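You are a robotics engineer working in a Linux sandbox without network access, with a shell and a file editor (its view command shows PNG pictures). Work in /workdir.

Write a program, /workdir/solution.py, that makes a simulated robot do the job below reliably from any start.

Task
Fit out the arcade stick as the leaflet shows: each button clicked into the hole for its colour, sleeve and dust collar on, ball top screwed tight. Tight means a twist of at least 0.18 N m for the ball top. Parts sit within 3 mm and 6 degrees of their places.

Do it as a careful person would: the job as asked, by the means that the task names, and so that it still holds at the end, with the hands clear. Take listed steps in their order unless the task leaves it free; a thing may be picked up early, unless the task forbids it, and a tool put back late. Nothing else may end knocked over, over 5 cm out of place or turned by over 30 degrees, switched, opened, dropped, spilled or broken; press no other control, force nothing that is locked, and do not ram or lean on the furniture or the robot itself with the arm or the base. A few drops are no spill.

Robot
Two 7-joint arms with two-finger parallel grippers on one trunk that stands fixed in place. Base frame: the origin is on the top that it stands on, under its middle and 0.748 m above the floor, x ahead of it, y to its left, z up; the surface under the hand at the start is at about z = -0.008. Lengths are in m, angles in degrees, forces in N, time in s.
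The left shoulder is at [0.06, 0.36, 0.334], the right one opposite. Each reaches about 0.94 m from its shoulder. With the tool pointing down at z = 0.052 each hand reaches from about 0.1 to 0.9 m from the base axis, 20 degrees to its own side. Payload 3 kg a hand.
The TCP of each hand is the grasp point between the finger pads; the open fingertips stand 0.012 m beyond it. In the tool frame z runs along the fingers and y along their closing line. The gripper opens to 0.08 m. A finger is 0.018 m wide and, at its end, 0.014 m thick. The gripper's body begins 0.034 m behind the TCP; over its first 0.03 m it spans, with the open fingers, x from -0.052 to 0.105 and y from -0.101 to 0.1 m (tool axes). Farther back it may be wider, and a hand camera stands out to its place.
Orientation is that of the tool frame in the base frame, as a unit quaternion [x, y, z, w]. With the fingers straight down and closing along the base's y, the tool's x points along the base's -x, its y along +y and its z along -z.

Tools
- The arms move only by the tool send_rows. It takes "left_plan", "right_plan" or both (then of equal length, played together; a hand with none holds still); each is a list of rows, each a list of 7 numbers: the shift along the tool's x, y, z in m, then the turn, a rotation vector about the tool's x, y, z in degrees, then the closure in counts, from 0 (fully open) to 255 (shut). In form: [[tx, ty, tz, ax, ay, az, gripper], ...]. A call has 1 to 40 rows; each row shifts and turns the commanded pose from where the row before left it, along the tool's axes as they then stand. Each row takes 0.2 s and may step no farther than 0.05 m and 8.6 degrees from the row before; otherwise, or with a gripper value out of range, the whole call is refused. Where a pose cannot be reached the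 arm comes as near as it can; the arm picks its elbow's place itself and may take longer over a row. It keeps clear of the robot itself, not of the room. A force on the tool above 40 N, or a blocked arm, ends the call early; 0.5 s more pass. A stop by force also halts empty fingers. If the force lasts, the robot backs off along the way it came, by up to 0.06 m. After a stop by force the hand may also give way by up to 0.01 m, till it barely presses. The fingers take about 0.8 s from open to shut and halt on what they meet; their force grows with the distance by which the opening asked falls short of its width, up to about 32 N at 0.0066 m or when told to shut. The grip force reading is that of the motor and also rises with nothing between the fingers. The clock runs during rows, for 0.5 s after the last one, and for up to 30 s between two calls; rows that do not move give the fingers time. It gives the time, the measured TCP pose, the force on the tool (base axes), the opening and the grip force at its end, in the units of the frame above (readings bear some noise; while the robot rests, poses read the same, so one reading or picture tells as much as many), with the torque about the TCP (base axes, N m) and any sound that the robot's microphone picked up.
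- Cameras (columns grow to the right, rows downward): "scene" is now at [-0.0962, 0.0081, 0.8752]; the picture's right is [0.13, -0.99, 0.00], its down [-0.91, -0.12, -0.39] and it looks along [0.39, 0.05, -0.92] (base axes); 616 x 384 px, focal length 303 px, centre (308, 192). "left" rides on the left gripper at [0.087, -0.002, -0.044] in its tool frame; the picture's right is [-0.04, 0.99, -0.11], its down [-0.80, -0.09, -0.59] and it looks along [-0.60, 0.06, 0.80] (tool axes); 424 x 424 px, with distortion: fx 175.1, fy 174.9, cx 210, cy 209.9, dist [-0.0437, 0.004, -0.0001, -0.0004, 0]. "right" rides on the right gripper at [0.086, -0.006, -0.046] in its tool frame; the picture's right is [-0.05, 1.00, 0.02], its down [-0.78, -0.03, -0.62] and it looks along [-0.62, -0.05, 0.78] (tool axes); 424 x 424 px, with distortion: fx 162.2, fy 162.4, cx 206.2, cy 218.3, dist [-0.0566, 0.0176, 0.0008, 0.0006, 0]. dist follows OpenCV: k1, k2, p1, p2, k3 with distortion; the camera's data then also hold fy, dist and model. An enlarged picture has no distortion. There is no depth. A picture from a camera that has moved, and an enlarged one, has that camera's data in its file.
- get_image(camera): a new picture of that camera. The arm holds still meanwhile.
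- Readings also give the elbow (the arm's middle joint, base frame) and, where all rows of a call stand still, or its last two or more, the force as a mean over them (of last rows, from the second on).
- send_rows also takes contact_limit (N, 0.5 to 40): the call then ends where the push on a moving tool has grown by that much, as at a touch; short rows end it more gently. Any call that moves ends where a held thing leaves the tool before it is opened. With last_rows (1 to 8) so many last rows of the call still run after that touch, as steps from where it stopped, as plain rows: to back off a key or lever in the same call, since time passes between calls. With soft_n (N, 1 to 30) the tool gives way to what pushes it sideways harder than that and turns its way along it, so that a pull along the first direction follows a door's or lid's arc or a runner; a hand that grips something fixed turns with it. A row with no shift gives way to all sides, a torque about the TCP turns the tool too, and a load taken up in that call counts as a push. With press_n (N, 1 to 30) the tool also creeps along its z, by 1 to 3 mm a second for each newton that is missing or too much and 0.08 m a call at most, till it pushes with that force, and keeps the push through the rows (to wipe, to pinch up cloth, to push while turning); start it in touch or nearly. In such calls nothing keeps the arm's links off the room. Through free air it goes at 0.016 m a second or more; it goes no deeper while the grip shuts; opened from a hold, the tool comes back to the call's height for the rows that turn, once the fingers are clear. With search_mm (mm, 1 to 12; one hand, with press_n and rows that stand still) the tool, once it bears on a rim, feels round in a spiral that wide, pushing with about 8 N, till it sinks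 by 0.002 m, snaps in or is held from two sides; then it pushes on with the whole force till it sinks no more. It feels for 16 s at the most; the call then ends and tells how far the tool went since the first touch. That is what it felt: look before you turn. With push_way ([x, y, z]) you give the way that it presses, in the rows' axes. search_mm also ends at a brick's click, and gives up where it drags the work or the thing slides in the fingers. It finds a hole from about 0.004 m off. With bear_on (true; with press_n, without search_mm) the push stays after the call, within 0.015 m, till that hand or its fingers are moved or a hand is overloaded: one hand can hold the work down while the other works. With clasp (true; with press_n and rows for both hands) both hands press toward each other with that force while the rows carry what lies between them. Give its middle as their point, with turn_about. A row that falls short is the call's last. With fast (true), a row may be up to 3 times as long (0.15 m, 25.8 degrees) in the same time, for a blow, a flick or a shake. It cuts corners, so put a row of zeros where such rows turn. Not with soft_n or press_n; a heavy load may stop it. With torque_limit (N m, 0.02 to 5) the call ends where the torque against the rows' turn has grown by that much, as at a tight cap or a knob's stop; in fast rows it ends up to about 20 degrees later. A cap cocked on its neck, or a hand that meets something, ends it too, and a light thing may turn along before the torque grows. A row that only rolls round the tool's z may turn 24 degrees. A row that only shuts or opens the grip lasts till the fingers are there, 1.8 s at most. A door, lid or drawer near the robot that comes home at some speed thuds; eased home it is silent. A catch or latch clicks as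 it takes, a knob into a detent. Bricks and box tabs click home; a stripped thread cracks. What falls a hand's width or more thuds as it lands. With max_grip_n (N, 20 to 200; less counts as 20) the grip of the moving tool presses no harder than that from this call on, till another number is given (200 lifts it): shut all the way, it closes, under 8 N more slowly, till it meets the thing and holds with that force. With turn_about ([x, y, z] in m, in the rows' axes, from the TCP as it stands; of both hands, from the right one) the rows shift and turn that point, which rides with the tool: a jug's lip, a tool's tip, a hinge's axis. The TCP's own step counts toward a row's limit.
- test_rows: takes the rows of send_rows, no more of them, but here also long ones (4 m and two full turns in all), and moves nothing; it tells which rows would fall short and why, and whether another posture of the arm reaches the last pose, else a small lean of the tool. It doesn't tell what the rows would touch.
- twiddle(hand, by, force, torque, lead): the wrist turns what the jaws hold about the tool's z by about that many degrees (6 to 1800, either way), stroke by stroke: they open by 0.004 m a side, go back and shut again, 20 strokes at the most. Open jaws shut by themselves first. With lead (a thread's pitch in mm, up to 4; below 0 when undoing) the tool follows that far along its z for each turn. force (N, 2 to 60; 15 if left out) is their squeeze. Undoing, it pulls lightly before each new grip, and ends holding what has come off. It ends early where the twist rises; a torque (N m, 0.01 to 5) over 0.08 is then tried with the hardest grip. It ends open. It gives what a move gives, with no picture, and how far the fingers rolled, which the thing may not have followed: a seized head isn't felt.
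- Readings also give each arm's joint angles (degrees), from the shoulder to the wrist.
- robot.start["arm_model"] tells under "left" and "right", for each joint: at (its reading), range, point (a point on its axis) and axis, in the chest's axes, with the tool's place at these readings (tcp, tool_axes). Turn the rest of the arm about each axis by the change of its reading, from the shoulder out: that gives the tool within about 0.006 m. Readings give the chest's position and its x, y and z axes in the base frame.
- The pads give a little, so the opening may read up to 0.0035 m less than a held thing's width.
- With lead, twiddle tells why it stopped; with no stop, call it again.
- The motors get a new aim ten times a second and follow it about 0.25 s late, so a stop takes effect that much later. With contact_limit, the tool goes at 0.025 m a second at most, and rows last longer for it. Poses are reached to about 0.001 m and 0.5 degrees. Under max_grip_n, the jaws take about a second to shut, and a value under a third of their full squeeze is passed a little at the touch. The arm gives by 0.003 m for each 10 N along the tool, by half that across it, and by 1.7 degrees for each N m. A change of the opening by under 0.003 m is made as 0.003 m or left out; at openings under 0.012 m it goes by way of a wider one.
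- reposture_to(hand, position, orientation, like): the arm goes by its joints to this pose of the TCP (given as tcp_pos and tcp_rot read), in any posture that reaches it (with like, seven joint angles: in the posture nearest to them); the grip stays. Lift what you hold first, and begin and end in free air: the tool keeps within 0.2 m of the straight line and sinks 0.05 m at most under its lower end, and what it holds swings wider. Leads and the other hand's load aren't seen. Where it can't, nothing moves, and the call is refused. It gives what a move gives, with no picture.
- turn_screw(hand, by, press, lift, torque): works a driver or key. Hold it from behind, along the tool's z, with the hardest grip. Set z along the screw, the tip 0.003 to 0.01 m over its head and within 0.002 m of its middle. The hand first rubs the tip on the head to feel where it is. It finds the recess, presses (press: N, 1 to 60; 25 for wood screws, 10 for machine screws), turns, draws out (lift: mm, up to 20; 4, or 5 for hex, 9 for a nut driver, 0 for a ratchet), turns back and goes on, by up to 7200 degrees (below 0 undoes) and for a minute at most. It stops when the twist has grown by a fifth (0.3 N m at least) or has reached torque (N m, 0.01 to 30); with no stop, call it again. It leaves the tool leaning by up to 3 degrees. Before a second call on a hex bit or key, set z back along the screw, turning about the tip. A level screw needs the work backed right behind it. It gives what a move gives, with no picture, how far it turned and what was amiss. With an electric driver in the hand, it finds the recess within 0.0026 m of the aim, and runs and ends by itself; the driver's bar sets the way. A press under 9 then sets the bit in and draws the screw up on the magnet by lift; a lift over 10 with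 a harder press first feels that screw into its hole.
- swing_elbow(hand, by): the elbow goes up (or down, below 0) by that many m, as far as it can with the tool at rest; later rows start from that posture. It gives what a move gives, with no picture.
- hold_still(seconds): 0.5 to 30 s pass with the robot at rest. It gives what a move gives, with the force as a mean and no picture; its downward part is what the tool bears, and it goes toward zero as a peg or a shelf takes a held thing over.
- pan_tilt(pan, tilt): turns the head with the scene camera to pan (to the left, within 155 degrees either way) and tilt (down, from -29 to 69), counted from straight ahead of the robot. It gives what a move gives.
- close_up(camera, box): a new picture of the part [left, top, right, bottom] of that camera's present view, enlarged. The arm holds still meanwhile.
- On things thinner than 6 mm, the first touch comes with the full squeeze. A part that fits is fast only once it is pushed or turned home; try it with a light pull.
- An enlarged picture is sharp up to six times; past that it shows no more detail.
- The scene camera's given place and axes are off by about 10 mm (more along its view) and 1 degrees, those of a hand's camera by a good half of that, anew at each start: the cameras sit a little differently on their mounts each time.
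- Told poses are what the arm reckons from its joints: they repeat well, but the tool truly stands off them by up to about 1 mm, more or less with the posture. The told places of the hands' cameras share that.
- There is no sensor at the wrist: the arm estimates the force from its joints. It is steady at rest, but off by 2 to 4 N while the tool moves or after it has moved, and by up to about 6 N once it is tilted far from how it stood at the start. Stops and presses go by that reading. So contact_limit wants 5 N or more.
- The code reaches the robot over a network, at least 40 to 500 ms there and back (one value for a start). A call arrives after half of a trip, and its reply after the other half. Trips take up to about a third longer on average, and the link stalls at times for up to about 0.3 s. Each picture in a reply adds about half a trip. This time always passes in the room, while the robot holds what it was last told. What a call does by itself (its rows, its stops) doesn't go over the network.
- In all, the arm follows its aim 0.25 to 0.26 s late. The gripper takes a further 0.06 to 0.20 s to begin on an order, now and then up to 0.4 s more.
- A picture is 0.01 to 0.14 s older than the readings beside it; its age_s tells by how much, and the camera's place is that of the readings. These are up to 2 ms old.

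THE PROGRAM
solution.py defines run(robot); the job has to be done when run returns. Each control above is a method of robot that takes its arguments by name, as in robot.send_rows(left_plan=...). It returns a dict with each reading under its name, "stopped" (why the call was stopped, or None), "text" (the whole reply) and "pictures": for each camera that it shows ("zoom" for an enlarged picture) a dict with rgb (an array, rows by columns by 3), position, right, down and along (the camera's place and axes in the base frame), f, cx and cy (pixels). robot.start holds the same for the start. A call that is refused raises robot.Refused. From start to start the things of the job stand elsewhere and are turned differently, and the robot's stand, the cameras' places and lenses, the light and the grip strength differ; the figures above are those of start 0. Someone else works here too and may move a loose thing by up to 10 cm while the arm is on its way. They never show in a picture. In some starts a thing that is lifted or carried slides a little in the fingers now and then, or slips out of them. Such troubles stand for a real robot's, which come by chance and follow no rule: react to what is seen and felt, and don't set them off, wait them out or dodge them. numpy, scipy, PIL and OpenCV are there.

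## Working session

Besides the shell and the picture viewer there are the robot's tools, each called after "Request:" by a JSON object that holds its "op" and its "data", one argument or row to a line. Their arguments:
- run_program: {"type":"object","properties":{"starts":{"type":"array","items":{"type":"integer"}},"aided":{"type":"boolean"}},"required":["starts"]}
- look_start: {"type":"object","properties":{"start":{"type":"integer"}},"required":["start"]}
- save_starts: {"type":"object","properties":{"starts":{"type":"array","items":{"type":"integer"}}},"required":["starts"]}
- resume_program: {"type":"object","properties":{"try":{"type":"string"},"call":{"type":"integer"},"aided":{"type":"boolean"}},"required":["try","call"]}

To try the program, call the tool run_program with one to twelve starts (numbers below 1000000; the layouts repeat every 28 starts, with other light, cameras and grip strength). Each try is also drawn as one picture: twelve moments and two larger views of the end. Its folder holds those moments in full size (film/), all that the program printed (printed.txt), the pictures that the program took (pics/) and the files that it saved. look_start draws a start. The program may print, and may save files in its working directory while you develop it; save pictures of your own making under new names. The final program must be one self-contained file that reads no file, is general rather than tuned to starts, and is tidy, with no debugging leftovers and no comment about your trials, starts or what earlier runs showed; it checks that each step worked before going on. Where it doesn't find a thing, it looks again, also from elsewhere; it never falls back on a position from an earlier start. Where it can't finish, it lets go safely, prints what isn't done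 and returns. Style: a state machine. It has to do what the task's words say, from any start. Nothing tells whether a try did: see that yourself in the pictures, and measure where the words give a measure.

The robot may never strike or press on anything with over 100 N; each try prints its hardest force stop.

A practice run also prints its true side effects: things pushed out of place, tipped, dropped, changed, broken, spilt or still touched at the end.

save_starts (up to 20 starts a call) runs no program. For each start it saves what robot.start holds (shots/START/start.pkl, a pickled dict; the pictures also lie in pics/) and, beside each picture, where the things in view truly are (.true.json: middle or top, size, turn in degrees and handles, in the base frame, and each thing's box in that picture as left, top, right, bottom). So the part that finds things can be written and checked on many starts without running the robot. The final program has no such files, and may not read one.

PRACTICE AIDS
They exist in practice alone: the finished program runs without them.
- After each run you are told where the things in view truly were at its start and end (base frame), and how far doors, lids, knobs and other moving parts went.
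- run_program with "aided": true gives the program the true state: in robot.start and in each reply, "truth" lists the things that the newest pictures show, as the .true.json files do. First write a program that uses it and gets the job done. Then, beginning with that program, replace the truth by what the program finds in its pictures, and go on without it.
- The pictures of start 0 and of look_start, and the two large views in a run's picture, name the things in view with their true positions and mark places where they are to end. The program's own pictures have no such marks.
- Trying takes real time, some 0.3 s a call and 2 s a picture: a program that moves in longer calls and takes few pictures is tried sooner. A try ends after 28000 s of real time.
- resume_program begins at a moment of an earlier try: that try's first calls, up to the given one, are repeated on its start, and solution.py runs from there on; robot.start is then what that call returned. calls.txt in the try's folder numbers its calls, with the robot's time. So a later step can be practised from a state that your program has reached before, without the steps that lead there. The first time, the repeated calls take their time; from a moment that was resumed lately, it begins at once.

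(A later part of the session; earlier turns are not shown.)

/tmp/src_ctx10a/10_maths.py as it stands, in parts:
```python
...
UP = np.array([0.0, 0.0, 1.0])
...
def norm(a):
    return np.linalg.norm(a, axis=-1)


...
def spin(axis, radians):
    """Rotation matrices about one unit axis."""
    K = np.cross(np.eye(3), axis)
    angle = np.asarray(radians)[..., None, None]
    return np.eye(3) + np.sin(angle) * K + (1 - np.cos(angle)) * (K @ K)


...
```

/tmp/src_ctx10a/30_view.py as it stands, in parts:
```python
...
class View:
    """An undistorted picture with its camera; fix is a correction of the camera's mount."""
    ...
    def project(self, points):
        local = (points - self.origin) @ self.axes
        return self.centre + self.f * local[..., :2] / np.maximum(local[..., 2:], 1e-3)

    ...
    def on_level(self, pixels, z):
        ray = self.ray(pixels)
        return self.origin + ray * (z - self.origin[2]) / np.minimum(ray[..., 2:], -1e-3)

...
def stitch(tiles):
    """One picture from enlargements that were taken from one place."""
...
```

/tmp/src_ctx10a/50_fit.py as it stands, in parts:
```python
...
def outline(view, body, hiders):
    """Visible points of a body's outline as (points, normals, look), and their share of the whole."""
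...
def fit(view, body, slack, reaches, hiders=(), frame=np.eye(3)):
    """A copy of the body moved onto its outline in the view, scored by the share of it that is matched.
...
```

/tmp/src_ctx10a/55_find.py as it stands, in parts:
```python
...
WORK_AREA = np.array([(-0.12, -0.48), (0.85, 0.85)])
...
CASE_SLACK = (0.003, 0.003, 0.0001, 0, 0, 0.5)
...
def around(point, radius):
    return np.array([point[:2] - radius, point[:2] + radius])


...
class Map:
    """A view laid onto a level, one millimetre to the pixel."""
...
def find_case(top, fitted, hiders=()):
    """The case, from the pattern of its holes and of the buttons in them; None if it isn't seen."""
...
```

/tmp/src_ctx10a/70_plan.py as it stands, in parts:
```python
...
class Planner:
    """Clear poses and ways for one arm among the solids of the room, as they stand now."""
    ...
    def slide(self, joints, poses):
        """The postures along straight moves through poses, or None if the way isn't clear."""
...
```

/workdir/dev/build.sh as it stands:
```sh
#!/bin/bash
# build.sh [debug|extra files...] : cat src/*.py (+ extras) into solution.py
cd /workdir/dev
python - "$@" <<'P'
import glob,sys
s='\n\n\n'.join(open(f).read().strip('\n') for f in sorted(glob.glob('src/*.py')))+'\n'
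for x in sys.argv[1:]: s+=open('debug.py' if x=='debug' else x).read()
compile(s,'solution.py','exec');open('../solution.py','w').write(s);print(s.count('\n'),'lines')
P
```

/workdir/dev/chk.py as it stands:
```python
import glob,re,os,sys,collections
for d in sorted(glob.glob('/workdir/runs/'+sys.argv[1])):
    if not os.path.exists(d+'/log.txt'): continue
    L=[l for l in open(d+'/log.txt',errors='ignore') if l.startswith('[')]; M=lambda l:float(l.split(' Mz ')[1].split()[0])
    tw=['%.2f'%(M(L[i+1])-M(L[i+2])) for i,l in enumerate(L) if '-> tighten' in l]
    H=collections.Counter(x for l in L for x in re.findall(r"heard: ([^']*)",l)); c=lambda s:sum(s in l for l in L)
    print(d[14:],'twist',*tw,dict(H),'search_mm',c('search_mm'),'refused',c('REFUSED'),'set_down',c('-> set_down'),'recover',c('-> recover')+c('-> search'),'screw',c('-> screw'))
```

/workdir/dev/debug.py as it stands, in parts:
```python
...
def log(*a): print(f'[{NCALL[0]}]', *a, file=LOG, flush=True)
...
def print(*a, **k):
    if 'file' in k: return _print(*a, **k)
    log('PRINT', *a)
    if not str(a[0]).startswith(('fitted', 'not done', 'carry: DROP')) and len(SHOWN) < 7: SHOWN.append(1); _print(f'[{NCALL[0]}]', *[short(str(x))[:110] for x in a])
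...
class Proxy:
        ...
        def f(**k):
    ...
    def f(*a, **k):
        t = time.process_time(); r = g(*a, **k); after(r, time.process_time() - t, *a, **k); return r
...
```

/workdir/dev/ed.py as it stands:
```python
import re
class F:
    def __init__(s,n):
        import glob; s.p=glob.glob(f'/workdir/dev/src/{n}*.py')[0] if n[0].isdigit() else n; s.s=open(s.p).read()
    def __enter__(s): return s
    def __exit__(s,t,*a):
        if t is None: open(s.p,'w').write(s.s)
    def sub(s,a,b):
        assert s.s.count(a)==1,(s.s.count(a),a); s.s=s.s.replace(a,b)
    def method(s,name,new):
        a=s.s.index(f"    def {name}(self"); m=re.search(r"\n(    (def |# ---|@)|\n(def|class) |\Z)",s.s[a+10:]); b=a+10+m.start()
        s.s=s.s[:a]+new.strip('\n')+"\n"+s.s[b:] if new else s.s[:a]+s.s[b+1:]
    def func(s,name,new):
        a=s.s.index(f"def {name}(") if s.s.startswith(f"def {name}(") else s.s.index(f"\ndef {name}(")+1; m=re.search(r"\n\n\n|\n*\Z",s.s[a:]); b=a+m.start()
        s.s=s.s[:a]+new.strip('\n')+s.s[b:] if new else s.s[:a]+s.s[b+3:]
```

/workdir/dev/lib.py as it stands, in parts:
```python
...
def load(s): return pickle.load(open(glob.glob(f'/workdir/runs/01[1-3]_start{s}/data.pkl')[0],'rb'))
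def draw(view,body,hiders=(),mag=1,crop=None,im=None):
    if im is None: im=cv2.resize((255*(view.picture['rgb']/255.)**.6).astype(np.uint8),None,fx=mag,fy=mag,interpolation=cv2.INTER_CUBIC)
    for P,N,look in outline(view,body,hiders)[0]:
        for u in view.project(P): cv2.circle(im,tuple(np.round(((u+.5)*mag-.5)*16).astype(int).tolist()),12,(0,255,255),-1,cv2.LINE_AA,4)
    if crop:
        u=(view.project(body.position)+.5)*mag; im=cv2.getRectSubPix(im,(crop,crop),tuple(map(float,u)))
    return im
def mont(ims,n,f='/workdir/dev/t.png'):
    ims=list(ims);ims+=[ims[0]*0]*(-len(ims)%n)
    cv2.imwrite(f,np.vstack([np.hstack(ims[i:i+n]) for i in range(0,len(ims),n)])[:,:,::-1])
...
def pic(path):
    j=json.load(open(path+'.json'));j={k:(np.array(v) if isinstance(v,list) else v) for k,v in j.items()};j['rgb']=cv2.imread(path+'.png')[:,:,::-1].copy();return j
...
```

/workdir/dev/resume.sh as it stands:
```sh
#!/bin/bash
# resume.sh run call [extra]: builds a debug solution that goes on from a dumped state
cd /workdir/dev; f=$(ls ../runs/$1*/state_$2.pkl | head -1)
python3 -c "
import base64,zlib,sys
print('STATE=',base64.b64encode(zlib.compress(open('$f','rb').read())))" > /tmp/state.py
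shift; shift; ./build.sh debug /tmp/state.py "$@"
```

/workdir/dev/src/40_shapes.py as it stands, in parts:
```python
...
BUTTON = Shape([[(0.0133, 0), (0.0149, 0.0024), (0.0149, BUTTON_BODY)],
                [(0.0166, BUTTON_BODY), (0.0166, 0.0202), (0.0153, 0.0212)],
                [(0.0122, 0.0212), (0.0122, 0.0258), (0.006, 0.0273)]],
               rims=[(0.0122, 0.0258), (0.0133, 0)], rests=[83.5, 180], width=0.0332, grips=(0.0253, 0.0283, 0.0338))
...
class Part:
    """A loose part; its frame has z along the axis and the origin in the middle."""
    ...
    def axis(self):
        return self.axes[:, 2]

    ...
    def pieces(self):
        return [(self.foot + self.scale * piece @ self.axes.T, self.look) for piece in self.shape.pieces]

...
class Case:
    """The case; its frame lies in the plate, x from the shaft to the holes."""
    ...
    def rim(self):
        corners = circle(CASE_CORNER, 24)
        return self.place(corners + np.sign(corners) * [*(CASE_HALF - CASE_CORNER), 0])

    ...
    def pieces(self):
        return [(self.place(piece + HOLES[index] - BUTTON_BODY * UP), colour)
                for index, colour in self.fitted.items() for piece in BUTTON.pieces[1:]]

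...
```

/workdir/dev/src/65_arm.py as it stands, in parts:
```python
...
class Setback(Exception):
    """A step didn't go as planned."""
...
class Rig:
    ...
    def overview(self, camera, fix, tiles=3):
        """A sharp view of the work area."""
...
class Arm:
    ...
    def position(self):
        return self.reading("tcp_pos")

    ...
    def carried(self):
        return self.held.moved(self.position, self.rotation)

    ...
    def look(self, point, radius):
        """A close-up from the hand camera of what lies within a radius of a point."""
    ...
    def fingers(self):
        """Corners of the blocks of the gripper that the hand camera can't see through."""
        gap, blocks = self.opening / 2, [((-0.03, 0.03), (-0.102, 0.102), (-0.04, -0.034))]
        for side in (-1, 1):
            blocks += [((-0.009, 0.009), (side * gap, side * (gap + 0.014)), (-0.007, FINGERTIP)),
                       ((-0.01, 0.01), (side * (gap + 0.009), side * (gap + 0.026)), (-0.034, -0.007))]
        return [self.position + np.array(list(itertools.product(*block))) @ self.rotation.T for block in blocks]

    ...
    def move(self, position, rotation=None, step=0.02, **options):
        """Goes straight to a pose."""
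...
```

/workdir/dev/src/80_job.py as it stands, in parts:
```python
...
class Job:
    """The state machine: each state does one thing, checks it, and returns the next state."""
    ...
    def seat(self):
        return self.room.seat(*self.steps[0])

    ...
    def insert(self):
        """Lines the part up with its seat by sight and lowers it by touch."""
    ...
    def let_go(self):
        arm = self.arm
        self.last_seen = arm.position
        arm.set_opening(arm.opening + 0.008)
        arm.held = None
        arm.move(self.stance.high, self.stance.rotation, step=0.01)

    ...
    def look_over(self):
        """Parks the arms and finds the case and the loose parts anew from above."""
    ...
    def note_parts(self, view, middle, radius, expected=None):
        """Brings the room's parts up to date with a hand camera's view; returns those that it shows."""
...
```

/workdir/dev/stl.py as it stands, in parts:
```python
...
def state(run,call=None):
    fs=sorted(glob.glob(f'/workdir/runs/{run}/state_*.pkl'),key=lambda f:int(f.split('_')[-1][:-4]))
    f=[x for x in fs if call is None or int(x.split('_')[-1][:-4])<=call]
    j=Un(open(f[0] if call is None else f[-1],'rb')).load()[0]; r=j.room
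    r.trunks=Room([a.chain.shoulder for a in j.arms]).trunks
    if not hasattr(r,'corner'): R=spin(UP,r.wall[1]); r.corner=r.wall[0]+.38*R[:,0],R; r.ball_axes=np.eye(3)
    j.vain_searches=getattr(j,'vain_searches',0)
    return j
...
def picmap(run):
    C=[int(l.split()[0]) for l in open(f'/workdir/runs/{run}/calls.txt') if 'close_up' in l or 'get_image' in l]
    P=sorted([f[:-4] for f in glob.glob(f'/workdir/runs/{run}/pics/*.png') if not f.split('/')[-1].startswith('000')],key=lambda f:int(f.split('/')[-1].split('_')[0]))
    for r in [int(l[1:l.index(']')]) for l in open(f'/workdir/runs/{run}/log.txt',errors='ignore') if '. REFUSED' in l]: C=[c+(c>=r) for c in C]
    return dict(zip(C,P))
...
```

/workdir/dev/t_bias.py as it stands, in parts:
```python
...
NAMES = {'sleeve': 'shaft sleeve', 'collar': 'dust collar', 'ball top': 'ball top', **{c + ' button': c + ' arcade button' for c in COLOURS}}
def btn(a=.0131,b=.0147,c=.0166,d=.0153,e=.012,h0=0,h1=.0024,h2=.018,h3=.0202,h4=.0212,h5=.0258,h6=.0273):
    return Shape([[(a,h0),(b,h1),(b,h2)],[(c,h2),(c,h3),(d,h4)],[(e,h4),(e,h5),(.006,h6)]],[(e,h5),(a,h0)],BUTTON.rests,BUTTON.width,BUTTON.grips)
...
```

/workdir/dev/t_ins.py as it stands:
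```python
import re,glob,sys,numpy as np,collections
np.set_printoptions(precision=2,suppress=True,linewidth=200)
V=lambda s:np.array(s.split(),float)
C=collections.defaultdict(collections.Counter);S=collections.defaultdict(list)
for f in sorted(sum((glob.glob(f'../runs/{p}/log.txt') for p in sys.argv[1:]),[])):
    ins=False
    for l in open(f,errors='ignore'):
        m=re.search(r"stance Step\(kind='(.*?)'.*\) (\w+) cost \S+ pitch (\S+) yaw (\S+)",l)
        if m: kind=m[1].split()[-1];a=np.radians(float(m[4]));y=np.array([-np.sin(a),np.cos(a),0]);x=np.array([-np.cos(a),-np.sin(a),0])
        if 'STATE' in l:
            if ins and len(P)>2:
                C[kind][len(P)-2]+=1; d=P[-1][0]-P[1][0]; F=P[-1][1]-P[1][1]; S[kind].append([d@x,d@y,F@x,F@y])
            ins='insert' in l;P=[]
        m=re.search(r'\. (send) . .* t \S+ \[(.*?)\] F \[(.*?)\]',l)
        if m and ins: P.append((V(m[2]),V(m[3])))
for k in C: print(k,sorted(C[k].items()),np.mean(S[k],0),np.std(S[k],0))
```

```bash
cd /workdir/dev; cat > /tmp/a.py <<'P'
import sys; sys.path.insert(0,'/workdir/dev')
from stl import *
run='053_start938471';M=picmap(run);I=[]
for c,who,meta,o,ax,b,rp,ra,hid,fr,T in pickle.load(open(f'/workdir/runs/{run}/rec.pkl','rb')):
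    if c in (454,483) and 'fitted' in b and (not I or c!=last):
        last=c
        for cc in ([c] if c==454 else [c,c+1]):
            v=View(pic(M[cc]),state(run,c).arms[0].fix);case=Case(b['position'],b['axes'],b['scale']);case.fitted=b['fitted']
            print(cc,outline(v,case,hid)[1],v.size);I.append(cv2.resize(draw(v,case,hid),(500,500)))
mont(I,3)
P
rm -f t.png; python /tmp/a.py; grep "t [0-9]" ../runs/053_start198937/log.txt | head -46 | grep -o "F \[[^]]*\]" | tr '\n' ' '; python - <<'P'
import pickle
for r in pickle.load(open('/workdir/runs/053_start198937/rec.pkl','rb'))[:3]: print(r[0],r[1],[t['centre'] for t in r[-1] if 'case' in t['name']])
P
```

```text
454 0.15016501650165018 [424 424]
483 0.14521452145214522 [424 424]
484 0.398989898989899 [424 424]
F [-0.4 -0.1 -0.4] F [-1.1  0.1 -0.2] F [ 1.3 -1.5  0.1] F [-0.3 -0.4 -0.3] F [0.3 0.2 0. ] F [-0.7 -1.  -0.9] F [-0.2 -0.3 -0.3] F [ 0.7 -0.7  0.4] F [0.  0.2 0.9] F [-1.3 -0.8 -0.1] F [-1.1 -0.1 -0.4] F [-0.3 -1.5 -0.7] F [-0.4 -0.4 -0.7] F [ 0.6 -2.  -1.2] F [ 0.3 -2.2 -0.5] F [1.3 0.2 0.6] F [-1.2 -0.9 -0.3] F [0.6 0.5 0.7] F [0.  0.2 0.1] F [-1.   0.4  0.5] F [-0.3  1.6 -0.8] F [-0.1 -0.2 -0.5] F [-1.2 -1.  -0.8] F [-1.8 -0.4  0.5] F [1.1 1.3 1.5] F [0.7 0.7 0.5] F [-1.2  0.8  0.1] F [-1.1 -0.2 -0.4] F [-1.1  0.2  0. ] F [-1.5 -0.7 -1.1] F [-0.9  0.9  0.4] F [-0.8 -0.1 -0.3] F [-0.8  0.4  0.2] F [-1.2  0.7 -0.1] F [-0.4 -2.  -0.8] F [ 1.4 -0.3 -0.3] 124 hover [[0.28, 0.163, 0.034]]
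130 check_grip [[0.28, 0.163, 0.034]]
130 check_grip [[0.28, 0.163, 0.034]]
```

View /workdir/dev/t.png

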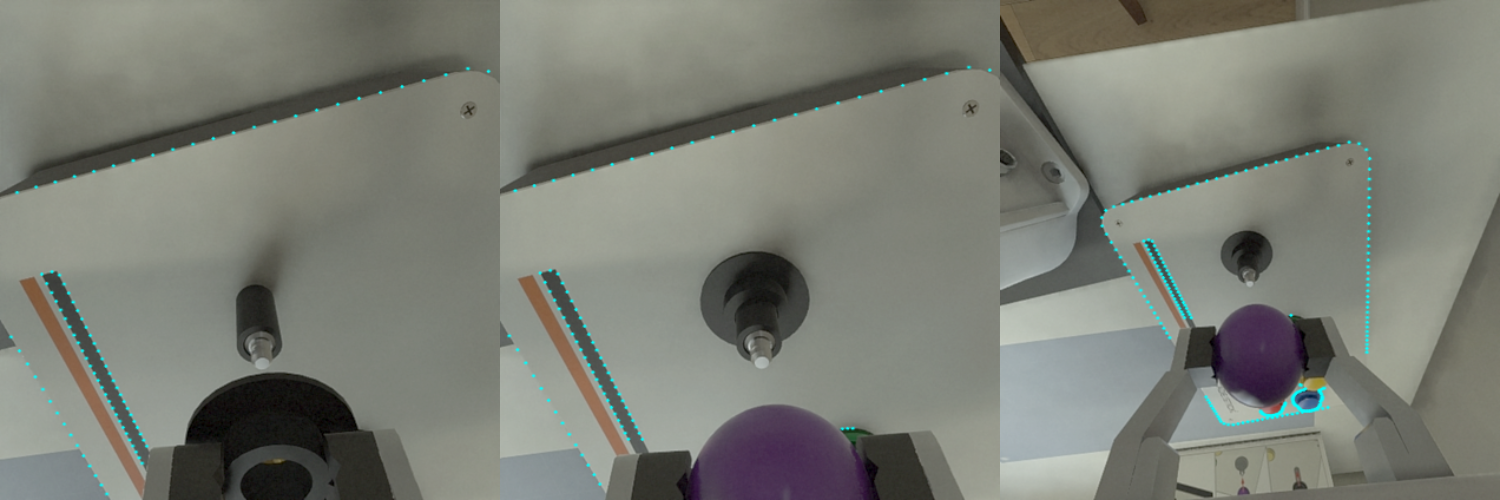

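```bash
cd /workdir/dev; python - <<'P'
from ed import F
with F('80') as f:
    f.method('look_at_case','''
    def look_at_case(self, point):
        """Measures the case anew near a point; if that fails, it looks wider, and then with the other cameras."""
        arm, case = self.arm, self.room.case
        point = np.array([*point[:2], case.position[2]])
        hiders = arm.fingers() + [points for points, _ in (arm.carried().pieces() if arm.held else [])]
        for radius, least in ((0.085, 0.7), (0.13, 0.55), (0.25, 0.55)):
            view = arm.look(point, radius)
            seen = max((fit(view, case, CASE_SLACK, (reach, 0.002, 0.001), hiders) for reach in (0.002, 0.005)), key=score)
            if seen.score > least:
                self.room.case = seen
                return
        others = [("scene", self.rig.scene_fix)] + [(other.name, other.fix) for other in self.arms if other is not arm]
        if not (self.follow_case(view, around(point, 0.3), hiders) or any(self.follow_case(self.rig.overview(*other)) for other in others)):
            raise Setback("the case can't be made out")
''')
    f.method('follow_case','''
    def follow_case(self, view, area=WORK_AREA, hiders=()):
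        """Looks for the case in a view and takes over its place if it has been moved; returns whether it is seen."""
        case = self.room.case
        seen = find_case(Map(view, case.position[2], area), case.fitted, hiders)
        if seen and norm(seen.rim() - case.rim())[:2].max() > 0.004:
            moved = copy.copy(case)
            moved.position = view.on_level(view.project(seen.position), case.position[2])
            moved.axes = spin(UP, np.arctan2(seen.axes[1, 0], seen.axes[0, 0]))
            self.room.case = fit(view, moved, CASE_SLACK, (0.005, 0.002, 0.001), hiders)
        return seen is not None
''')
    f.sub("self.follow_case(find_case(Map(self.overview, room.case.position[2]), room.case.fitted), self.overview)","self.follow_case(self.overview)")
    f.sub('''        planned = self.seat.position
        self.look_at_case(self.seat.position)
        if norm(self.seat.position - planned) > 0.006:
            return self.carry''','''        planned = self.seat.position
        self.avoided.append(self.stance)
        self.look_at_case(planned)
        if norm(self.seat.position - planned) > 0.006:
            return self.carry''')
    f.sub('''            self.avoided.append(self.stance)
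            raise Setback(f"the {seat.kind} didn't find its seat")
''','''            raise Setback(f"the {seat.kind} didn't find its seat")
        self.avoided.pop()
''')
    f.sub('''                self.fasten = self.screw
                self.let_go()''','''                self.avoided.pop()
                self.fasten = self.screw
                self.let_go()''')
    f.sub('''        shift = self.seat.position - planned
''','''        shift = self.seat.position - planned
        if norm(shift) > 0.01:
            raise Setback("the case has been moved")
''')
    f.sub('''        self.note_parts(arm.look(spot, 0.08), spot, 0.09)
''','''        self.note_parts(arm.look(spot, 0.08), spot, 0.09)
        if self.carries > MOST_CARRIES:
            self.look_over()
''')
    f.sub("self.carries > 3 or","self.carries > MOST_CARRIES or")
    f.sub("MOST_SEARCHES = 6\n","MOST_CARRIES = 3\nMOST_SEARCHES = 6\n")
P
cat src/10_maths.py src/30_view.py; grep -h -B3 "slid in the" ../runs/053*/log.txt | cut -c1-170
```

```text
# ---------------------------------------------------------------- small maths

UP = np.array([0.0, 0.0, 1.0])
FINGERS_DOWN = np.diag([-1.0, 1.0, -1.0])


def dot(a, b):
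    return np.sum(a * b, axis=-1)


def norm(a):
    return np.linalg.norm(a, axis=-1)


def unit(a):
    a = np.asarray(a, float)
    return a / np.maximum(norm(a), 1e-12)[..., None]


def wrap(degrees):
    return (degrees + 180.0) % 360.0 - 180.0


def apply(R, v):
    return (R @ np.asarray(v)[..., None])[..., 0]


def spin(axis, radians):
    """Rotation matrices about one unit axis."""
    K = np.cross(np.eye(3), axis)
    angle = np.asarray(radians)[..., None, None]
    return np.eye(3) + np.sin(angle) * K + (1 - np.cos(angle)) * (K @ K)


def axes_along(z):
    return Rotation.align_vectors([unit(z)], [UP])[0].as_matrix()


def angle_between(a, b):
    """Degrees between two orientations."""
    return np.degrees(Rotation.from_matrix(a.T @ b).magnitude())


def tool_down(yaw, pitch=0.0):
    """Fingers down, the hand camera facing yaw; pitch leans the hand about its closing line."""
    return spin(UP, np.radians(yaw)) @ spin([0, 1, 0], np.radians(pitch)) @ FINGERS_DOWN
# ---------------------------------------------------------------- pictures


class View:
    """An undistorted picture with its camera; fix is a correction of the camera's mount."""

    def __init__(self, picture, fix=(0.0,) * 6):
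        self.picture = picture
        self.f = picture["f"]
        self.centre = np.array([picture["cx"], picture["cy"]]) - 0.5
        self.size = np.array(picture["rgb"].shape[1::-1])
        told = np.stack([picture["right"], picture["down"], picture["along"]], 1)
        self.origin = picture["position"] + told @ fix[:3]
        self.axes = told @ Rotation.from_rotvec(fix[3:]).as_matrix()

    def smooth(self):
        return cv2.GaussianBlur(self.picture["rgb"].astype(np.float32), (0, 0), 0.7)

    def project(self, points):
        local = (points - self.origin) @ self.axes
        return self.centre + self.f * local[..., :2] / np.maximum(local[..., 2:], 1e-3)

    def ray(self, pixels):
        flat = (np.asarray(pixels, float) - self.centre) / self.f
        return unit(np.concatenate([flat, np.ones_like(flat[..., :1])], -1) @ self.axes.T)

    def on_level(self, pixels, z):
        ray = self.ray(pixels)
        return self.origin + ray * (z - self.origin[2]) / np.minimum(ray[..., 2:], -1e-3)

    def pixel_size(self, points):
        return np.maximum((points - self.origin) @ self.axes[:, 2], 1e-3) / self.f

    def holds(self, pixels, border=1):
        return np.all((pixels >= border) & (pixels < self.size - 1 - border), axis=-1)


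def stitch(tiles):
    """One picture from enlargements that were taken from one place."""
    f = tiles[0]["f"]
    corners = [(-np.array([t["cx"], t["cy"]]) * f / t["f"], f / t["f"]) for t in tiles]
    low = np.min([corner for corner, _ in corners], 0)
    high = np.max([c + s * np.array(t["rgb"].shape[1::-1]) for (c, s), t in zip(corners, tiles)], 0)
    width, height = (high - low).astype(int)
    rgb = np.full((height, width, 3), 128, np.uint8)
    for (corner, scale), tile in zip(corners, tiles):
        shift = corner - low + (scale - 1) / 2
        place = np.array([[scale, 0, shift[0]], [0, scale, shift[1]]])
        inside = cv2.warpAffine(np.ones(tile["rgb"].shape[:2], np.uint8), place, (width, height)) > 0
        rgb[inside] = cv2.warpAffine(tile["rgb"], place, (width, height), borderMode=cv2.BORDER_REPLICATE)[inside]
    return dict(tiles[0], rgb=rgb, cx=-low[0], cy=-low[1])


def sample(image, pixels):
    """Bilinear values of an image at an array (rows, columns, 2) of pixels."""
    at = pixels.astype(np.float32)
    return cv2.remap(image, at[..., 0], at[..., 1], cv2.INTER_LINEAR, borderMode=cv2.BORDER_REPLICATE)
[82]    . send r 6 {'contact_limit': 10} t 117.7 [143.5  68.   73.1] F [-0.8  0.2  0.6] Mz 0.14 op 0.0318   
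[83]   fit check_grip yellow button [143.2  67.5  61.7] tilt 0.2 s 0.88 err [-0.8 -0.5  0.7] truetilt 0 moved [0.3 0.2 0.3]
[83]   fit check_grip yellow button [143.2  66.8  61.7] tilt 7.3 s 0.99 err [-0.8 -1.2  0.7] truetilt 0 moved [0.9 0.2 0.3]
[83] PRINT insert: the yellow button has slid in the fingers
--
[136]    . send l 5 {'contact_limit': 10} t 178.8 [180.6  54.8  74.4] F [-2.  -4.3  0.2] Mz -0.19 op 0.0318   
[137]   fit check_grip green button [180.1  54.4  62.5] tilt 0.1 s 0.77 err [-1.9 -0.6 -0.5] truetilt 1 moved [-0.1 -0.3 -0.1]
[137]   fit check_grip green button [179.   55.3  62.3] tilt 3.0 s 0.91 err [-3.   0.3 -0.7] truetilt 1 moved [-1.4 -0.5  0.6]
[137] PRINT insert: the green button has slid in the fingers
--
[441]   fit <genexpr> case s 0.93 moved [-0.1 -1.  -0.1] 0.21
[442]   fit check_grip sleeve [346.7 261.5 125.1] tilt 0.1 s 0.85 err [-1.3 -0.5 -1.9] truetilt 0 moved [ 0.2 -0.   0.5]
[442]   fit check_grip sleeve [347.9 261.6 125.5] tilt 2.6 s 0.97 err [-0.1 -0.4 -1.5] truetilt 0 moved [ 1.1  0.  -0.3]
[442] PRINT insert: the sleeve has slid in the fingers
```

```bash
cd /workdir/dev; cat > t_false.py <<'P'
exec(open('t_bias.py').read().split("VAR=")[0])
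VAR=dict(old=btn(),new=BUTTON,
 body=btn(a=.0133,b=.0149),b2=btn(a=.0131,b=.0149),pl=btn(e=.0122))
exec(open('/tmp/var.py').read())
E=collections.defaultdict(list);I=[]
for p in sorted(sum((glob.glob('/workdir/runs/'+a) for a in sys.argv[1:]),[])):
    run=os.path.basename(p);M=picmap(run);prev=None;n=0
    for c,who,meta,o,ax,b,rp,ra,hid,fr,T in pickle.load(open(p+'/rec.pkl','rb')):
        if who!='check_grip' or c==prev or 'button' not in b['kind']: continue
        prev=c;n+=1
        if n%STEP: continue
        T=[t for t in T if t['name']==NAMES[b['kind']] and norm(np.array(t['centre'])-rp)<.003 and t['tilt']<2]
        if not T or c not in M or b['axes'][2,2]<.9997: continue
        v=View(pic(M[c]));v.origin,v.axes=o,ax
        for name,sh in VAR.items():
            q=Part(b['kind'],b['scale'],b['position'],b['axes']);q.shape=sh
            r=fit(v,q,(0.003,0.0007,0.004,1,6,1),(.01,.004,0.002,0.001,0.001),hid,fr)
            E[name].append([*((r.position-T[0]['centre'])@fr*1e3),r.score,np.degrees(r.axis@fr[:,0]-UP@fr[:,0]),r.tilt>2.5])
            if '496274' in run and c in(83,137) and name in('old','new'): I.append(cv2.resize(draw(v,r,hid),(450,450)));print(c,name,r.tilt,r.score)
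for k in E: print(k,len(E[k]),np.round(np.mean(E[k],0),3).tolist(),np.std(E[k],0))
if I: mont(I,4)
P
echo "STEP=1" > /tmp/var.py; rm -f t.png; time python t_false.py '053*' '050*'
```

```text
83 old 7.666532826600038 0.9767441860465116
83 new 7.2557484976929345 0.9883720930232558
137 old 2.4331411464271633 0.8571428571428571
137 new 2.9582289684712615 0.9107142857142857
old 549 [0.824, 0.008, -0.789, 0.921, 1.003, 0.027] [0.74 0.56 0.61 0.04 0.81 0.16]
new 549 [0.004, 0.004, -0.322, 0.919, 0.73, 0.036] [0.73 0.57 0.61 0.04 1.01 0.19]
body 549 [0.33, 0.005, -0.564, 0.918, 1.32, 0.046] [0.75 0.56 0.62 0.04 0.93 0.21]
b2 549 [0.521, 0.007, -0.643, 0.916, 1.259, 0.042] [0.73 0.56 0.62 0.04 1.03 0.2 ]
pl 549 [0.51, 0.008, -0.553, 0.923, 0.413, 0.031] [0.72 0.56 0.6  0.03 0.9  0.17]
real	1m24.236s
user	2m43.159s
sys	0m2.052s
```

View /workdir/dev/t.png

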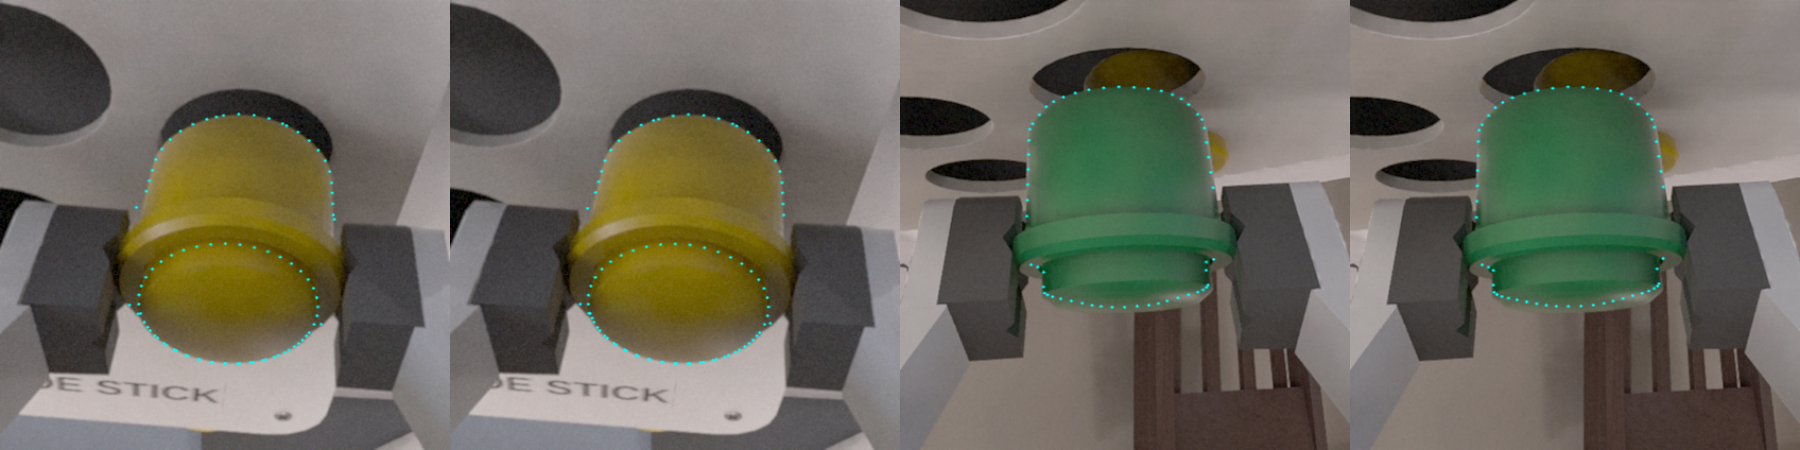

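```bash
cd /workdir/dev; python - <<'P'
from ed import F
with F('80') as f:
    f.sub("if slid.score > best.score + 0.1:","if slid.score > best.score + 0.15:")
P
python t_ins.py '053*'; python chk.py '053*'; grep -c REFUSED ../runs/053_start938471/log.txt; ls ../runs/053_start938471/state_4[5-9]*; ./resume.sh 053_start938471 $(ls ../runs/053_start938471/state_47* | sed 's/.*state_//;s/.pkl//' | head -1)
```

```text
button [(1, 2), (3, 92), (4, 3), (6, 1)] [0.17 0.06 0.02 0.22] [0.65 0.63 1.02 1.04]
sleeve [(3, 8), (4, 2), (6, 2)] [-0.11  0.08 -0.02  0.38] [1.67 0.54 1.47 1.32]
collar [(3, 5), (4, 1), (6, 6)] [ 0.31  0.08 -0.47 -0.02] [0.47 0.69 0.75 1.05]
top [(1, 11)] [ 0.    0.05  0.64 -0.01] [0.27 0.29 0.64 0.85]
053_start198937 twist 0.52 {'snap': 8} search_mm 1 refused 0 set_down 0 recover 2 screw 1
053_start264339 twist 0.34 {'snap': 8} search_mm 0 refused 0 set_down 0 recover 2 screw 1
053_start270969 twist 0.02 0.53 {'snap': 8} search_mm 0 refused 0 set_down 0 recover 0 screw 1
053_start304377 twist 0.41 {'snap': 8} search_mm 1 refused 0 set_down 0 recover 0 screw 1
053_start377741 twist 0.32 {'snap': 8} search_mm 0 refused 0 set_down 0 recover 0 screw 1
053_start496274 twist 0.03 0.00 0.41 {'snap': 8} search_mm 2 refused 0 set_down 0 recover 1 screw 2
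053_start656338 twist 0.26 0.19 0.48 {'snap': 8, 'thud': 1} search_mm 1 refused 0 set_down 1 recover 3 screw 1
053_start722030 twist 0.45 {'snap': 8} search_mm 1 refused 0 set_down 0 recover 0 screw 1
053_start804236 twist 0.04 0.61 {'snap': 8} search_mm 1 refused 0 set_down 0 recover 0 screw 1
053_start879140 twist 0.34 {'snap': 8} search_mm 1 refused 0 set_down 0 recover 0 screw 1
053_start930195 twist 0.41 {'snap': 8} search_mm 0 refused 0 set_down 0 recover 2 screw 1
053_start938471 twist {'snap': 8} search_mm 0 refused 0 set_down 5 recover 1 screw 0
0
../runs/053_start938471/state_462.pkl
../runs/053_start938471/state_473.pkl
../runs/053_start938471/state_486.pkl
../runs/053_start938471/state_493.pkl
2296 lines
```

Request:
{"op": "resume_program", "data": {
  "try": "053_start938471",
  "call": 473,
  "aided": true
}}

```text
start 938471: the program ran to its end; ended at 1229 s after 146 calls; force stops 0; side effects: none; picture: runs/054_start938471/film.png
truly, at the start (base frame, m): arcade stick case middle [0.231, 0.572, 0.038], turned 1.0 degrees; dust collar middle [0.489, 0.419, 0.0], turned -33.0 degrees; green arcade button middle [0.115, 0.115, 0.008], turned -94.0 degrees; red arcade button middle [0.485, 0.247, 0.008], turned 2.0 degrees; yellow arcade button middle [0.339, 0.233, 0.008], turned 173.0 degrees; blue arcade button middle [0.456, 0.059, 0.008], turned -104.0 degrees; yellow arcade button middle [0.354, 0.032, 0.008], turned 2.0 degrees; blue arcade button middle [0.417, 0.357, 0.008], turned 36.0 degrees; green arcade button middle [0.492, 0.578, 0.008], turned -54.0 degrees; red arcade button middle [0.246, 0.262, 0.008], turned -172.0 degrees; ball top middle [0.432, 0.298, 0.011], turned -108.0 degrees; second window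 handle middle [0.81, 0.074, 0.53], turned to 0.0 degrees (shut 0.0, open 90.0); arcade stick leaflet middle [0.663, 0.399, 0.124], turned -95.0 degrees; dust filter middle [0.406, -0.067, -0.002], turned -112.0 degrees; dust filter middle [0.324, -0.047, -0.002], turned -119.0 degrees; white fan middle [0.415, -0.166, 0.001], turned -48.0 degrees
truly, at the end (base frame, m): arcade stick case middle [0.231, 0.572, 0.038], turned 1.0 degrees; dust collar middle [0.138, 0.571, 0.052], turned -43.0 degrees; green arcade button middle [0.306, 0.563, 0.041], turned -80.0 degrees; red arcade button middle [0.269, 0.606, 0.041], turned -3.0 degrees; yellow arcade button middle [0.223, 0.548, 0.041], turned -121.0 degrees; blue arcade button middle [0.351, 0.595, 0.041], turned -102.0 degrees; yellow arcade button middle [0.311, 0.607, 0.041], turned -77.0 degrees; blue arcade button middle [0.264, 0.562, 0.041], turned 110.0 degrees; green arcade button middle [0.228, 0.592, 0.041], turned -10.0 degrees; red arcade button middle [0.346, 0.551, 0.041], turned -163.0 degrees; ball top middle [0.138, 0.571, 0.09], turned -56.0 degrees; second window handle middle [0.81, 0.074, 0.53], turned to 0.0 degrees (shut 0.0, open 90.0)
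truly, parts that move: second window handle turns from 0 (shut) to 90 (open) degrees: 0 at the start, 0 to 0 on the way, 0 at the end; second window sash turns from 0 (shut) to 80 (open) degrees: 0 at the start, 0 to 0 on the way, 0 at the end
left [] real 815 s cpu 8
```

```bash
cd /workdir/dev; grep -E "case s|PRINT|search_mm" ../runs/054*/log.txt | cut -c1-150; grep "is_seated sleeve" ../runs/053_start938471/log.txt; python chk.py '054*'; cat > /tmp/p.py <<'P'

def patch(j):
    c = j.room.case; c.position = c.position + (0.03, -0.055, 0); c.axes = spin(UP, 0.1) @ c.axes
    LIMITS[0] = NCALL[0] + 75
P
./resume.sh 053_start938471 473 /tmp/p.py
```

```text
[483]   fit <genexpr> case s 0.00 moved [0. 0. 0.] 0.00
[483]   fit <genexpr> case s 0.00 moved [0. 0. 0.] 0.00
[484]   fit <genexpr> case s 0.91 moved [ 0.  -0.1 -0.1] 0.01
[484]   fit <genexpr> case s 0.91 moved [ 0.  -0.1 -0.1] 0.01
[502]   fit <genexpr> case s 0.80 moved [-0.  -0.2 -0. ] 0.15
[502]   fit <genexpr> case s 0.80 moved [-0.  -0.2 -0. ] 0.15
[616] PRINT fitted: ball top
[433]   fit is_seated sleeve [138.4 571.3  58.4] tilt 0.3 s 0.90 err [ 0.4  0.3 -1.6] truetilt 0 moved [ 0.1 -0.3 -1. ]
054_start938471 twist -0.01 0.00 0.02 0.03 0.01 0.01 0.01 0.02 0.12 0.45 {} search_mm 0 refused 0 set_down 0 recover 0 screw 1
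2300 lines
```

Request:
{"op": "resume_program", "data": {
  "try": "053_start938471",
  "call": 473,
  "aided": true
}}

```text
start 938471: the program crashed; ended at 1037 s after 74 calls; force stops 0; side effects: the hand isn't clear of as ball; picture: runs/055_start938471/film.png
truly, at the start (base frame, m): arcade stick case middle [0.231, 0.572, 0.038], turned 1.0 degrees; dust collar middle [0.489, 0.419, 0.0], turned -33.0 degrees; green arcade button middle [0.115, 0.115, 0.008], turned -94.0 degrees; red arcade button middle [0.485, 0.247, 0.008], turned 2.0 degrees; yellow arcade button middle [0.339, 0.233, 0.008], turned 173.0 degrees; blue arcade button middle [0.456, 0.059, 0.008], turned -104.0 degrees; yellow arcade button middle [0.354, 0.032, 0.008], turned 2.0 degrees; blue arcade button middle [0.417, 0.357, 0.008], turned 36.0 degrees; green arcade button middle [0.492, 0.578, 0.008], turned -54.0 degrees; red arcade button middle [0.246, 0.262, 0.008], turned -172.0 degrees; ball top middle [0.432, 0.298, 0.011], turned -108.0 degrees; second window handle middle [0.81, 0.074, 0.53], turned to 0.0 degrees (shut 0.0, open 90.0); arcade stick leaflet middle [0.663, 0.399, 0.124], turned -95.0 degrees; dust filter middle [0.406, -0.067, -0.002], turned -112.0 degrees; dust filter middle [0.324, -0.047, -0.002], turned -119.0 degrees; white fan middle [0.415, -0.166, 0.001], turned -48.0 degrees
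truly, at the end (base frame, m): arcade stick case middle [0.231, 0.572, 0.038], turned 1.0 degrees; dust collar middle [0.138, 0.571, 0.052], turned -43.0 degrees; yellow arcade button middle [0.223, 0.548, 0.041], turned -121.0 degrees; green arcade button middle [0.228, 0.592, 0.041], turned -10.0 degrees; ball top middle [0.138, 0.571, 0.095], turned 107.0 degrees
truly, parts that move: second window handle turns from 0 (shut) to 90 (open) degrees: 0 at the start, 0 to 0 on the way, 0 at the end
left Step(kind='ball top', hole=None) real 165 s cpu 7
Traceback (most recent call last):
  File "solution.py", line 2293, in run
    try: j.run()
         ~~~~~^^
  File "solution.py", line 1538, in run
    state = state()
  File "solution.py", line 2246, in f
    t = time.process_time(); r = g(*a, **k); after(r, time.process_time() - t, *a, **k); return r
                                 ~^^^^^^^^^
  File "solution.py", line 1854, in stroke
    arm.set_opening(0)
    ~~~~~~~~~~~~~~~^^^
  File "solution.py", line 1142, in set_opening
    self.play([self.aim] * 2)
    ~~~~~~~~~^^^^^^^^^^^^^^^^
  File "solution.py", line 1070, in play
    stopped = self.rig.act("send_rows", **self.plan(poses), **options)["stopped"]
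              ~~~~~~~~~~~~^^^^^^^^^^^^^^^^^^^^^^^^^^^^^^^^^^^^^^^^^^^^
  File "solution.py", line 949, in act
    self.readings = getattr(self.robot, tool)(**arguments)
                    ~~~~~~~~~~~~~~~~~~~~~~~~~^^^^^^^^^^^^^
  File "solution.py", line 2229, in f
    assert NCALL[0] < LIMITS[0] and time.time() - T0 < LIMITS[1], 'DEV LIMIT'
           ^^^^^^^^^^^^^^^^^^^^^^^^^^^^^^^^^^^^^^^^^^^^^^^^^^^^^
AssertionError: DEV LIMIT
```

```bash
cd /workdir/dev; grep -E "case s|PRINT|search_mm|STATE|stance" ../runs/055*/log.txt | cut -c1-150 | head -40
```

```text
[481] STATE -> insert cpu 1.1
[481]   stance Step(kind='ball top', hole=None) left cost 9.4 pitch 10 yaw -10 [168.8 507.5 101.5]
[482]   fit <genexpr> case s 0.00 moved [0. 0. 0.] 0.00
[482]   fit <genexpr> case s 0.00 moved [0. 0. 0.] 0.00
[483]   fit <genexpr> case s 0.06 moved [-0.8  0.3  0. ] 0.09
[483]   fit <genexpr> case s 0.05 moved [-2.   1.1 -0. ] 0.02
[484]   fit <genexpr> case s 0.06 moved [0.  1.1 0. ] 0.09
[484]   fit <genexpr> case s 0.10 moved [-2.9 -0.6 -0. ] 0.09
[484]   fit follow_case case s 0.88 moved [ 0.3  0.1 -0.1] 0.05
[484] STATE -> carry cpu 0.5
[487] STATE -> insert cpu 0.4
[487]   stance Step(kind='ball top', hole=None) left cost 5.4 pitch 10 yaw -10 [138.5 571.3 101.1]
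[488]   fit <genexpr> case s 0.00 moved [0. 0. 0.] 0.00
[488]   fit <genexpr> case s 0.00 moved [0. 0. 0.] 0.00
[489]   fit <genexpr> case s 0.91 moved [-0.4 -0.  -0. ] 0.08
[489]   fit <genexpr> case s 0.91 moved [-0.4 -0.  -0. ] 0.09
[494] STATE -> catch_thread cpu 0.2
[501] STATE -> screw cpu 0.1
[508]   fit <genexpr> case s 0.82 moved [-0.3 -0.4 -0. ] 0.15
[508]   fit <genexpr> case s 0.82 moved [-0.3 -0.4 -0. ] 0.15
[510] STATE -> stroke cpu 3.2
[513] STATE -> tighten cpu 0.1
[515] STATE -> stroke cpu 0.0
[519] STATE -> stroke cpu 0.1
[523] STATE -> stroke cpu 0.1
[527] STATE -> stroke cpu 0.1
[531] STATE -> stroke cpu 0.1
[534] STATE -> tighten cpu 0.1
[536] STATE -> stroke cpu 0.0
[539] STATE -> tighten cpu 0.1
[541] STATE -> stroke cpu 0.0
[544] STATE -> tighten cpu 0.1
[546] STATE -> stroke cpu 0.0
```

```bash
cd /workdir/dev; cat > /tmp/p.py <<'P'

def patch(j):
    c = j.room.case; c.position = c.position + (0.03, -0.055, 0); c.axes = spin(UP, 0.1) @ c.axes
    f = j.follow_case
    def g(view, area=WORK_AREA, hiders=()):
        if hiders: return False
        old = j.room.case; r = f(view); log('FOLLOW', view.size, r, j.room.case.position * 1e3)
        if view.size[0] > view.size[1] * 1.2: j.room.case = old; return False
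        return r
    j.follow_case = g
    j.screw = j.finish
P
./resume.sh 053_start938471 473 /tmp/p.py
```

```text
2307 lines
```

Request:
{"op": "resume_program", "data": {
  "try": "053_start938471",
  "call": 473,
  "aided": true
}}

```text
start 938471: the program crashed; ended at 905 s after 33 calls; force stops 0; side effects: as ball is still touched; picture: runs/056_start938471/film.png
truly, at the start (base frame, m): arcade stick case middle [0.231, 0.572, 0.038], turned 1.0 degrees; dust collar middle [0.489, 0.419, 0.0], turned -33.0 degrees; green arcade button middle [0.115, 0.115, 0.008], turned -94.0 degrees; red arcade button middle [0.485, 0.247, 0.008], turned 2.0 degrees; yellow arcade button middle [0.339, 0.233, 0.008], turned 173.0 degrees; blue arcade button middle [0.456, 0.059, 0.008], turned -104.0 degrees; yellow arcade button middle [0.354, 0.032, 0.008], turned 2.0 degrees; blue arcade button middle [0.417, 0.357, 0.008], turned 36.0 degrees; green arcade button middle [0.492, 0.578, 0.008], turned -54.0 degrees; red arcade button middle [0.246, 0.262, 0.008], turned -172.0 degrees; ball top middle [0.432, 0.298, 0.011], turned -108.0 degrees; second window handle middle [0.81, 0.074, 0.53], turned to 0.0 degrees (shut 0.0, open 90.0); arcade stick leaflet middle [0.663, 0.399, 0.124], turned -95.0 degrees; dust filter middle [0.406, -0.067, -0.002], turned -112.0 degrees; dust filter middle [0.324, -0.047, -0.002], turned -119.0 degrees; white fan middle [0.415, -0.166, 0.001], turned -48.0 degrees
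truly, at the end (base frame, m): arcade stick case middle [0.231, 0.572, 0.038], turned 1.0 degrees; ball top middle [0.169, 0.508, 0.127], turned -103.0 degrees
truly, parts that move: second window handle turns from 0 (shut) to 90 (open) degrees: 0 at the start, 0 to 0 on the way, 0 at the end
[504] insert: the case can't be made out
left Step(kind='ball top', hole=None) real 34 s cpu 4
Traceback (most recent call last):
  File "solution.py", line 2293, in run
    try: j.run()
         ~~~~~^^
  File "solution.py", line 1538, in run
    state = state()
  File "solution.py", line 2246, in f
    t = time.process_time(); r = g(*a, **k); after(r, time.process_time() - t, *a, **k); return r
                                             ~~~~~^^^^^^^^^^^^^^^^^^^^^^^^^^^^^^^^^^^^^
  File "solution.py", line 2257, in st
    if r and r.__name__ in ('choose', 'carry', 'screw'): Pk(open(f'state_{NCALL[0]}.pkl', 'wb')).dump((j, r.__name__, NCALL[0]))
                                                         ~~~~~~~~~~~~~~~~~~~~~~~~~~~~~~~~~~~~~~~~~~~~^^^^^^^^^^^^^^^^^^^^^^^^^^^
AttributeError: Can't get local object 'patch.<locals>.g'
```

```bash
cd /workdir/dev; grep -E "case s|PRINT|search_mm|STATE|stance|FOLLOW" ../runs/056*/log.txt | uniq | cut -c1-150 | head -30
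```

```text
[481] STATE -> insert cpu 1.3
[481]   stance Step(kind='ball top', hole=None) left cost 9.4 pitch 10 yaw -10 [168.8 507.5 101.5]
[482]   fit <genexpr> case s 0.00 moved [0. 0. 0.] 0.00
[483]   fit <genexpr> case s 0.08 moved [-0.   1.2  0. ] 0.05
[483]   fit <genexpr> case s 0.08 moved [0.  1.5 0. ] 0.03
[484]   fit <genexpr> case s 0.04 moved [0.1 0.7 0. ] 0.03
[484]   fit <genexpr> case s 0.07 moved [-3.1  0.5 -0. ] 0.05
[494] FOLLOW [1816 1132] False [260.6 517.2  45.9]
[504] FOLLOW [1164 1152] False [260.6 517.2  45.9]
[504] PRINT insert: the case can't be made out
```

```bash
cd /workdir/dev; cat > /tmp/a.py <<'P'
import sys; sys.path.insert(0,'/workdir/dev')
from stl import *
P=sorted([f[:-4] for f in glob.glob('/workdir/runs/056_start938471/pics/*.png')],key=lambda f:int(f.split('/')[-1].split('_')[0]))
a=stitch([pic(p) for p in P[-19:-10]])['rgb'];b=stitch([pic(p) for p in P[-9:]])['rgb']
cv2.imwrite('/workdir/dev/t.png',np.hstack([cv2.resize(a,(800,500)),cv2.resize(b,(500,500))])[:,:,::-1])
P
rm -f t.png; python /tmp/a.py
```

```text
(no output)
```

View /workdir/dev/t.png

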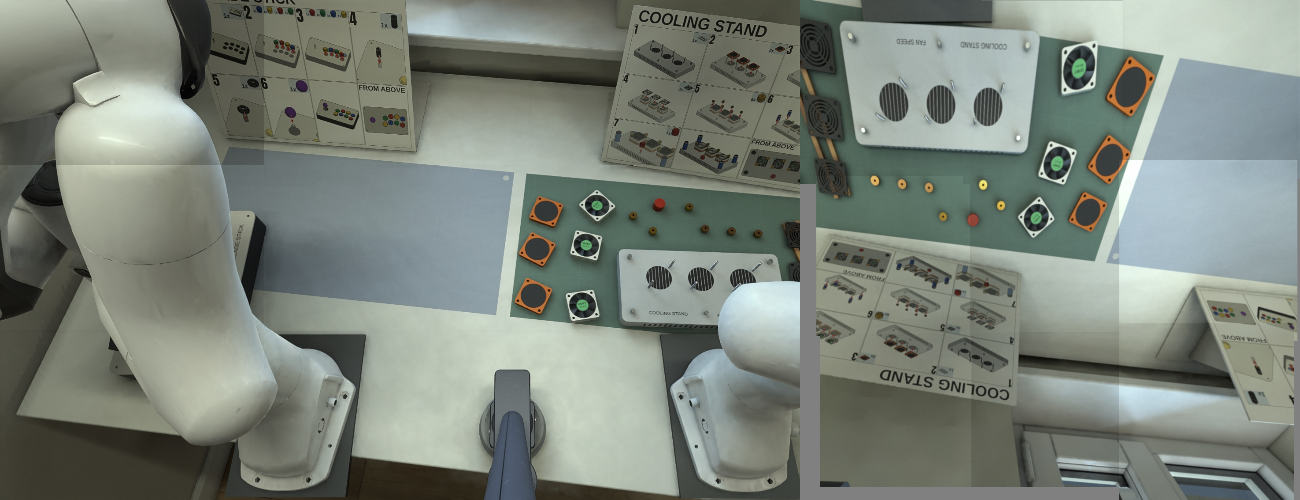

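```bash
cd /workdir/dev; python - <<'P'
from ed import F
with F('65') as f:
    f.sub('''    def solids(self, joints):''','''    def fingers_and_load(self):
        return self.fingers() + [points for points, _ in (self.carried().pieces() if self.held else [])]

    def solids(self, joints):''')
with F('80') as f:
    f.method('look_at_case','''
    def look_at_case(self, point):
        """Measures the case anew near a point; if that fails, it looks wider, and then from higher up."""
        arm, case, hiders = self.arm, self.room.case, self.arm.fingers_and_load()
        point = np.array([*point[:2], case.position[2]])
        for radius, least in ((0.085, 0.7), (0.13, 0.55), (0.25, 0.55)):
            view = arm.look(point, radius)
            seen = max((fit(view, case, CASE_SLACK, (reach, 0.002, 0.001), hiders) for reach in (0.002, 0.005)), key=score)
            if seen.score > least:
                self.room.case = seen
                return
        if self.follow_case(view, around(point, 0.35), hiders):
            return
        higher = arm.position + 0.12 * UP
        if Planner(arm, self.room, arm.opening).slide(arm.joints, [(higher, arm.rotation)]) is not None:
            arm.move(higher)
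            self.follow_case(arm.look(point, 0.35), around(point, 0.35), arm.fingers_and_load())
        raise Setback("the case isn't where it was")
''')
P
cat > /tmp/p.py <<'P'

_f = Job.follow_case
def _g(j, view, area=WORK_AREA, hiders=()):
    if hiders and j.arm.position[2] < LEVEL: return False
    r = _f(j, view, area, hiders); log('FOLLOW', view.size, r, j.room.case.position * 1e3); return r
Job.follow_case = _g
Job.screw = Job.finish
LEVEL = 0.2
def patch(j):
    c = j.room.case; c.position = c.position + (0.03, -0.055, 0); c.axes = spin(UP, 0.1) @ c.axes
P
./resume.sh 053_start938471 473 /tmp/p.py
```

```text
2312 lines
```

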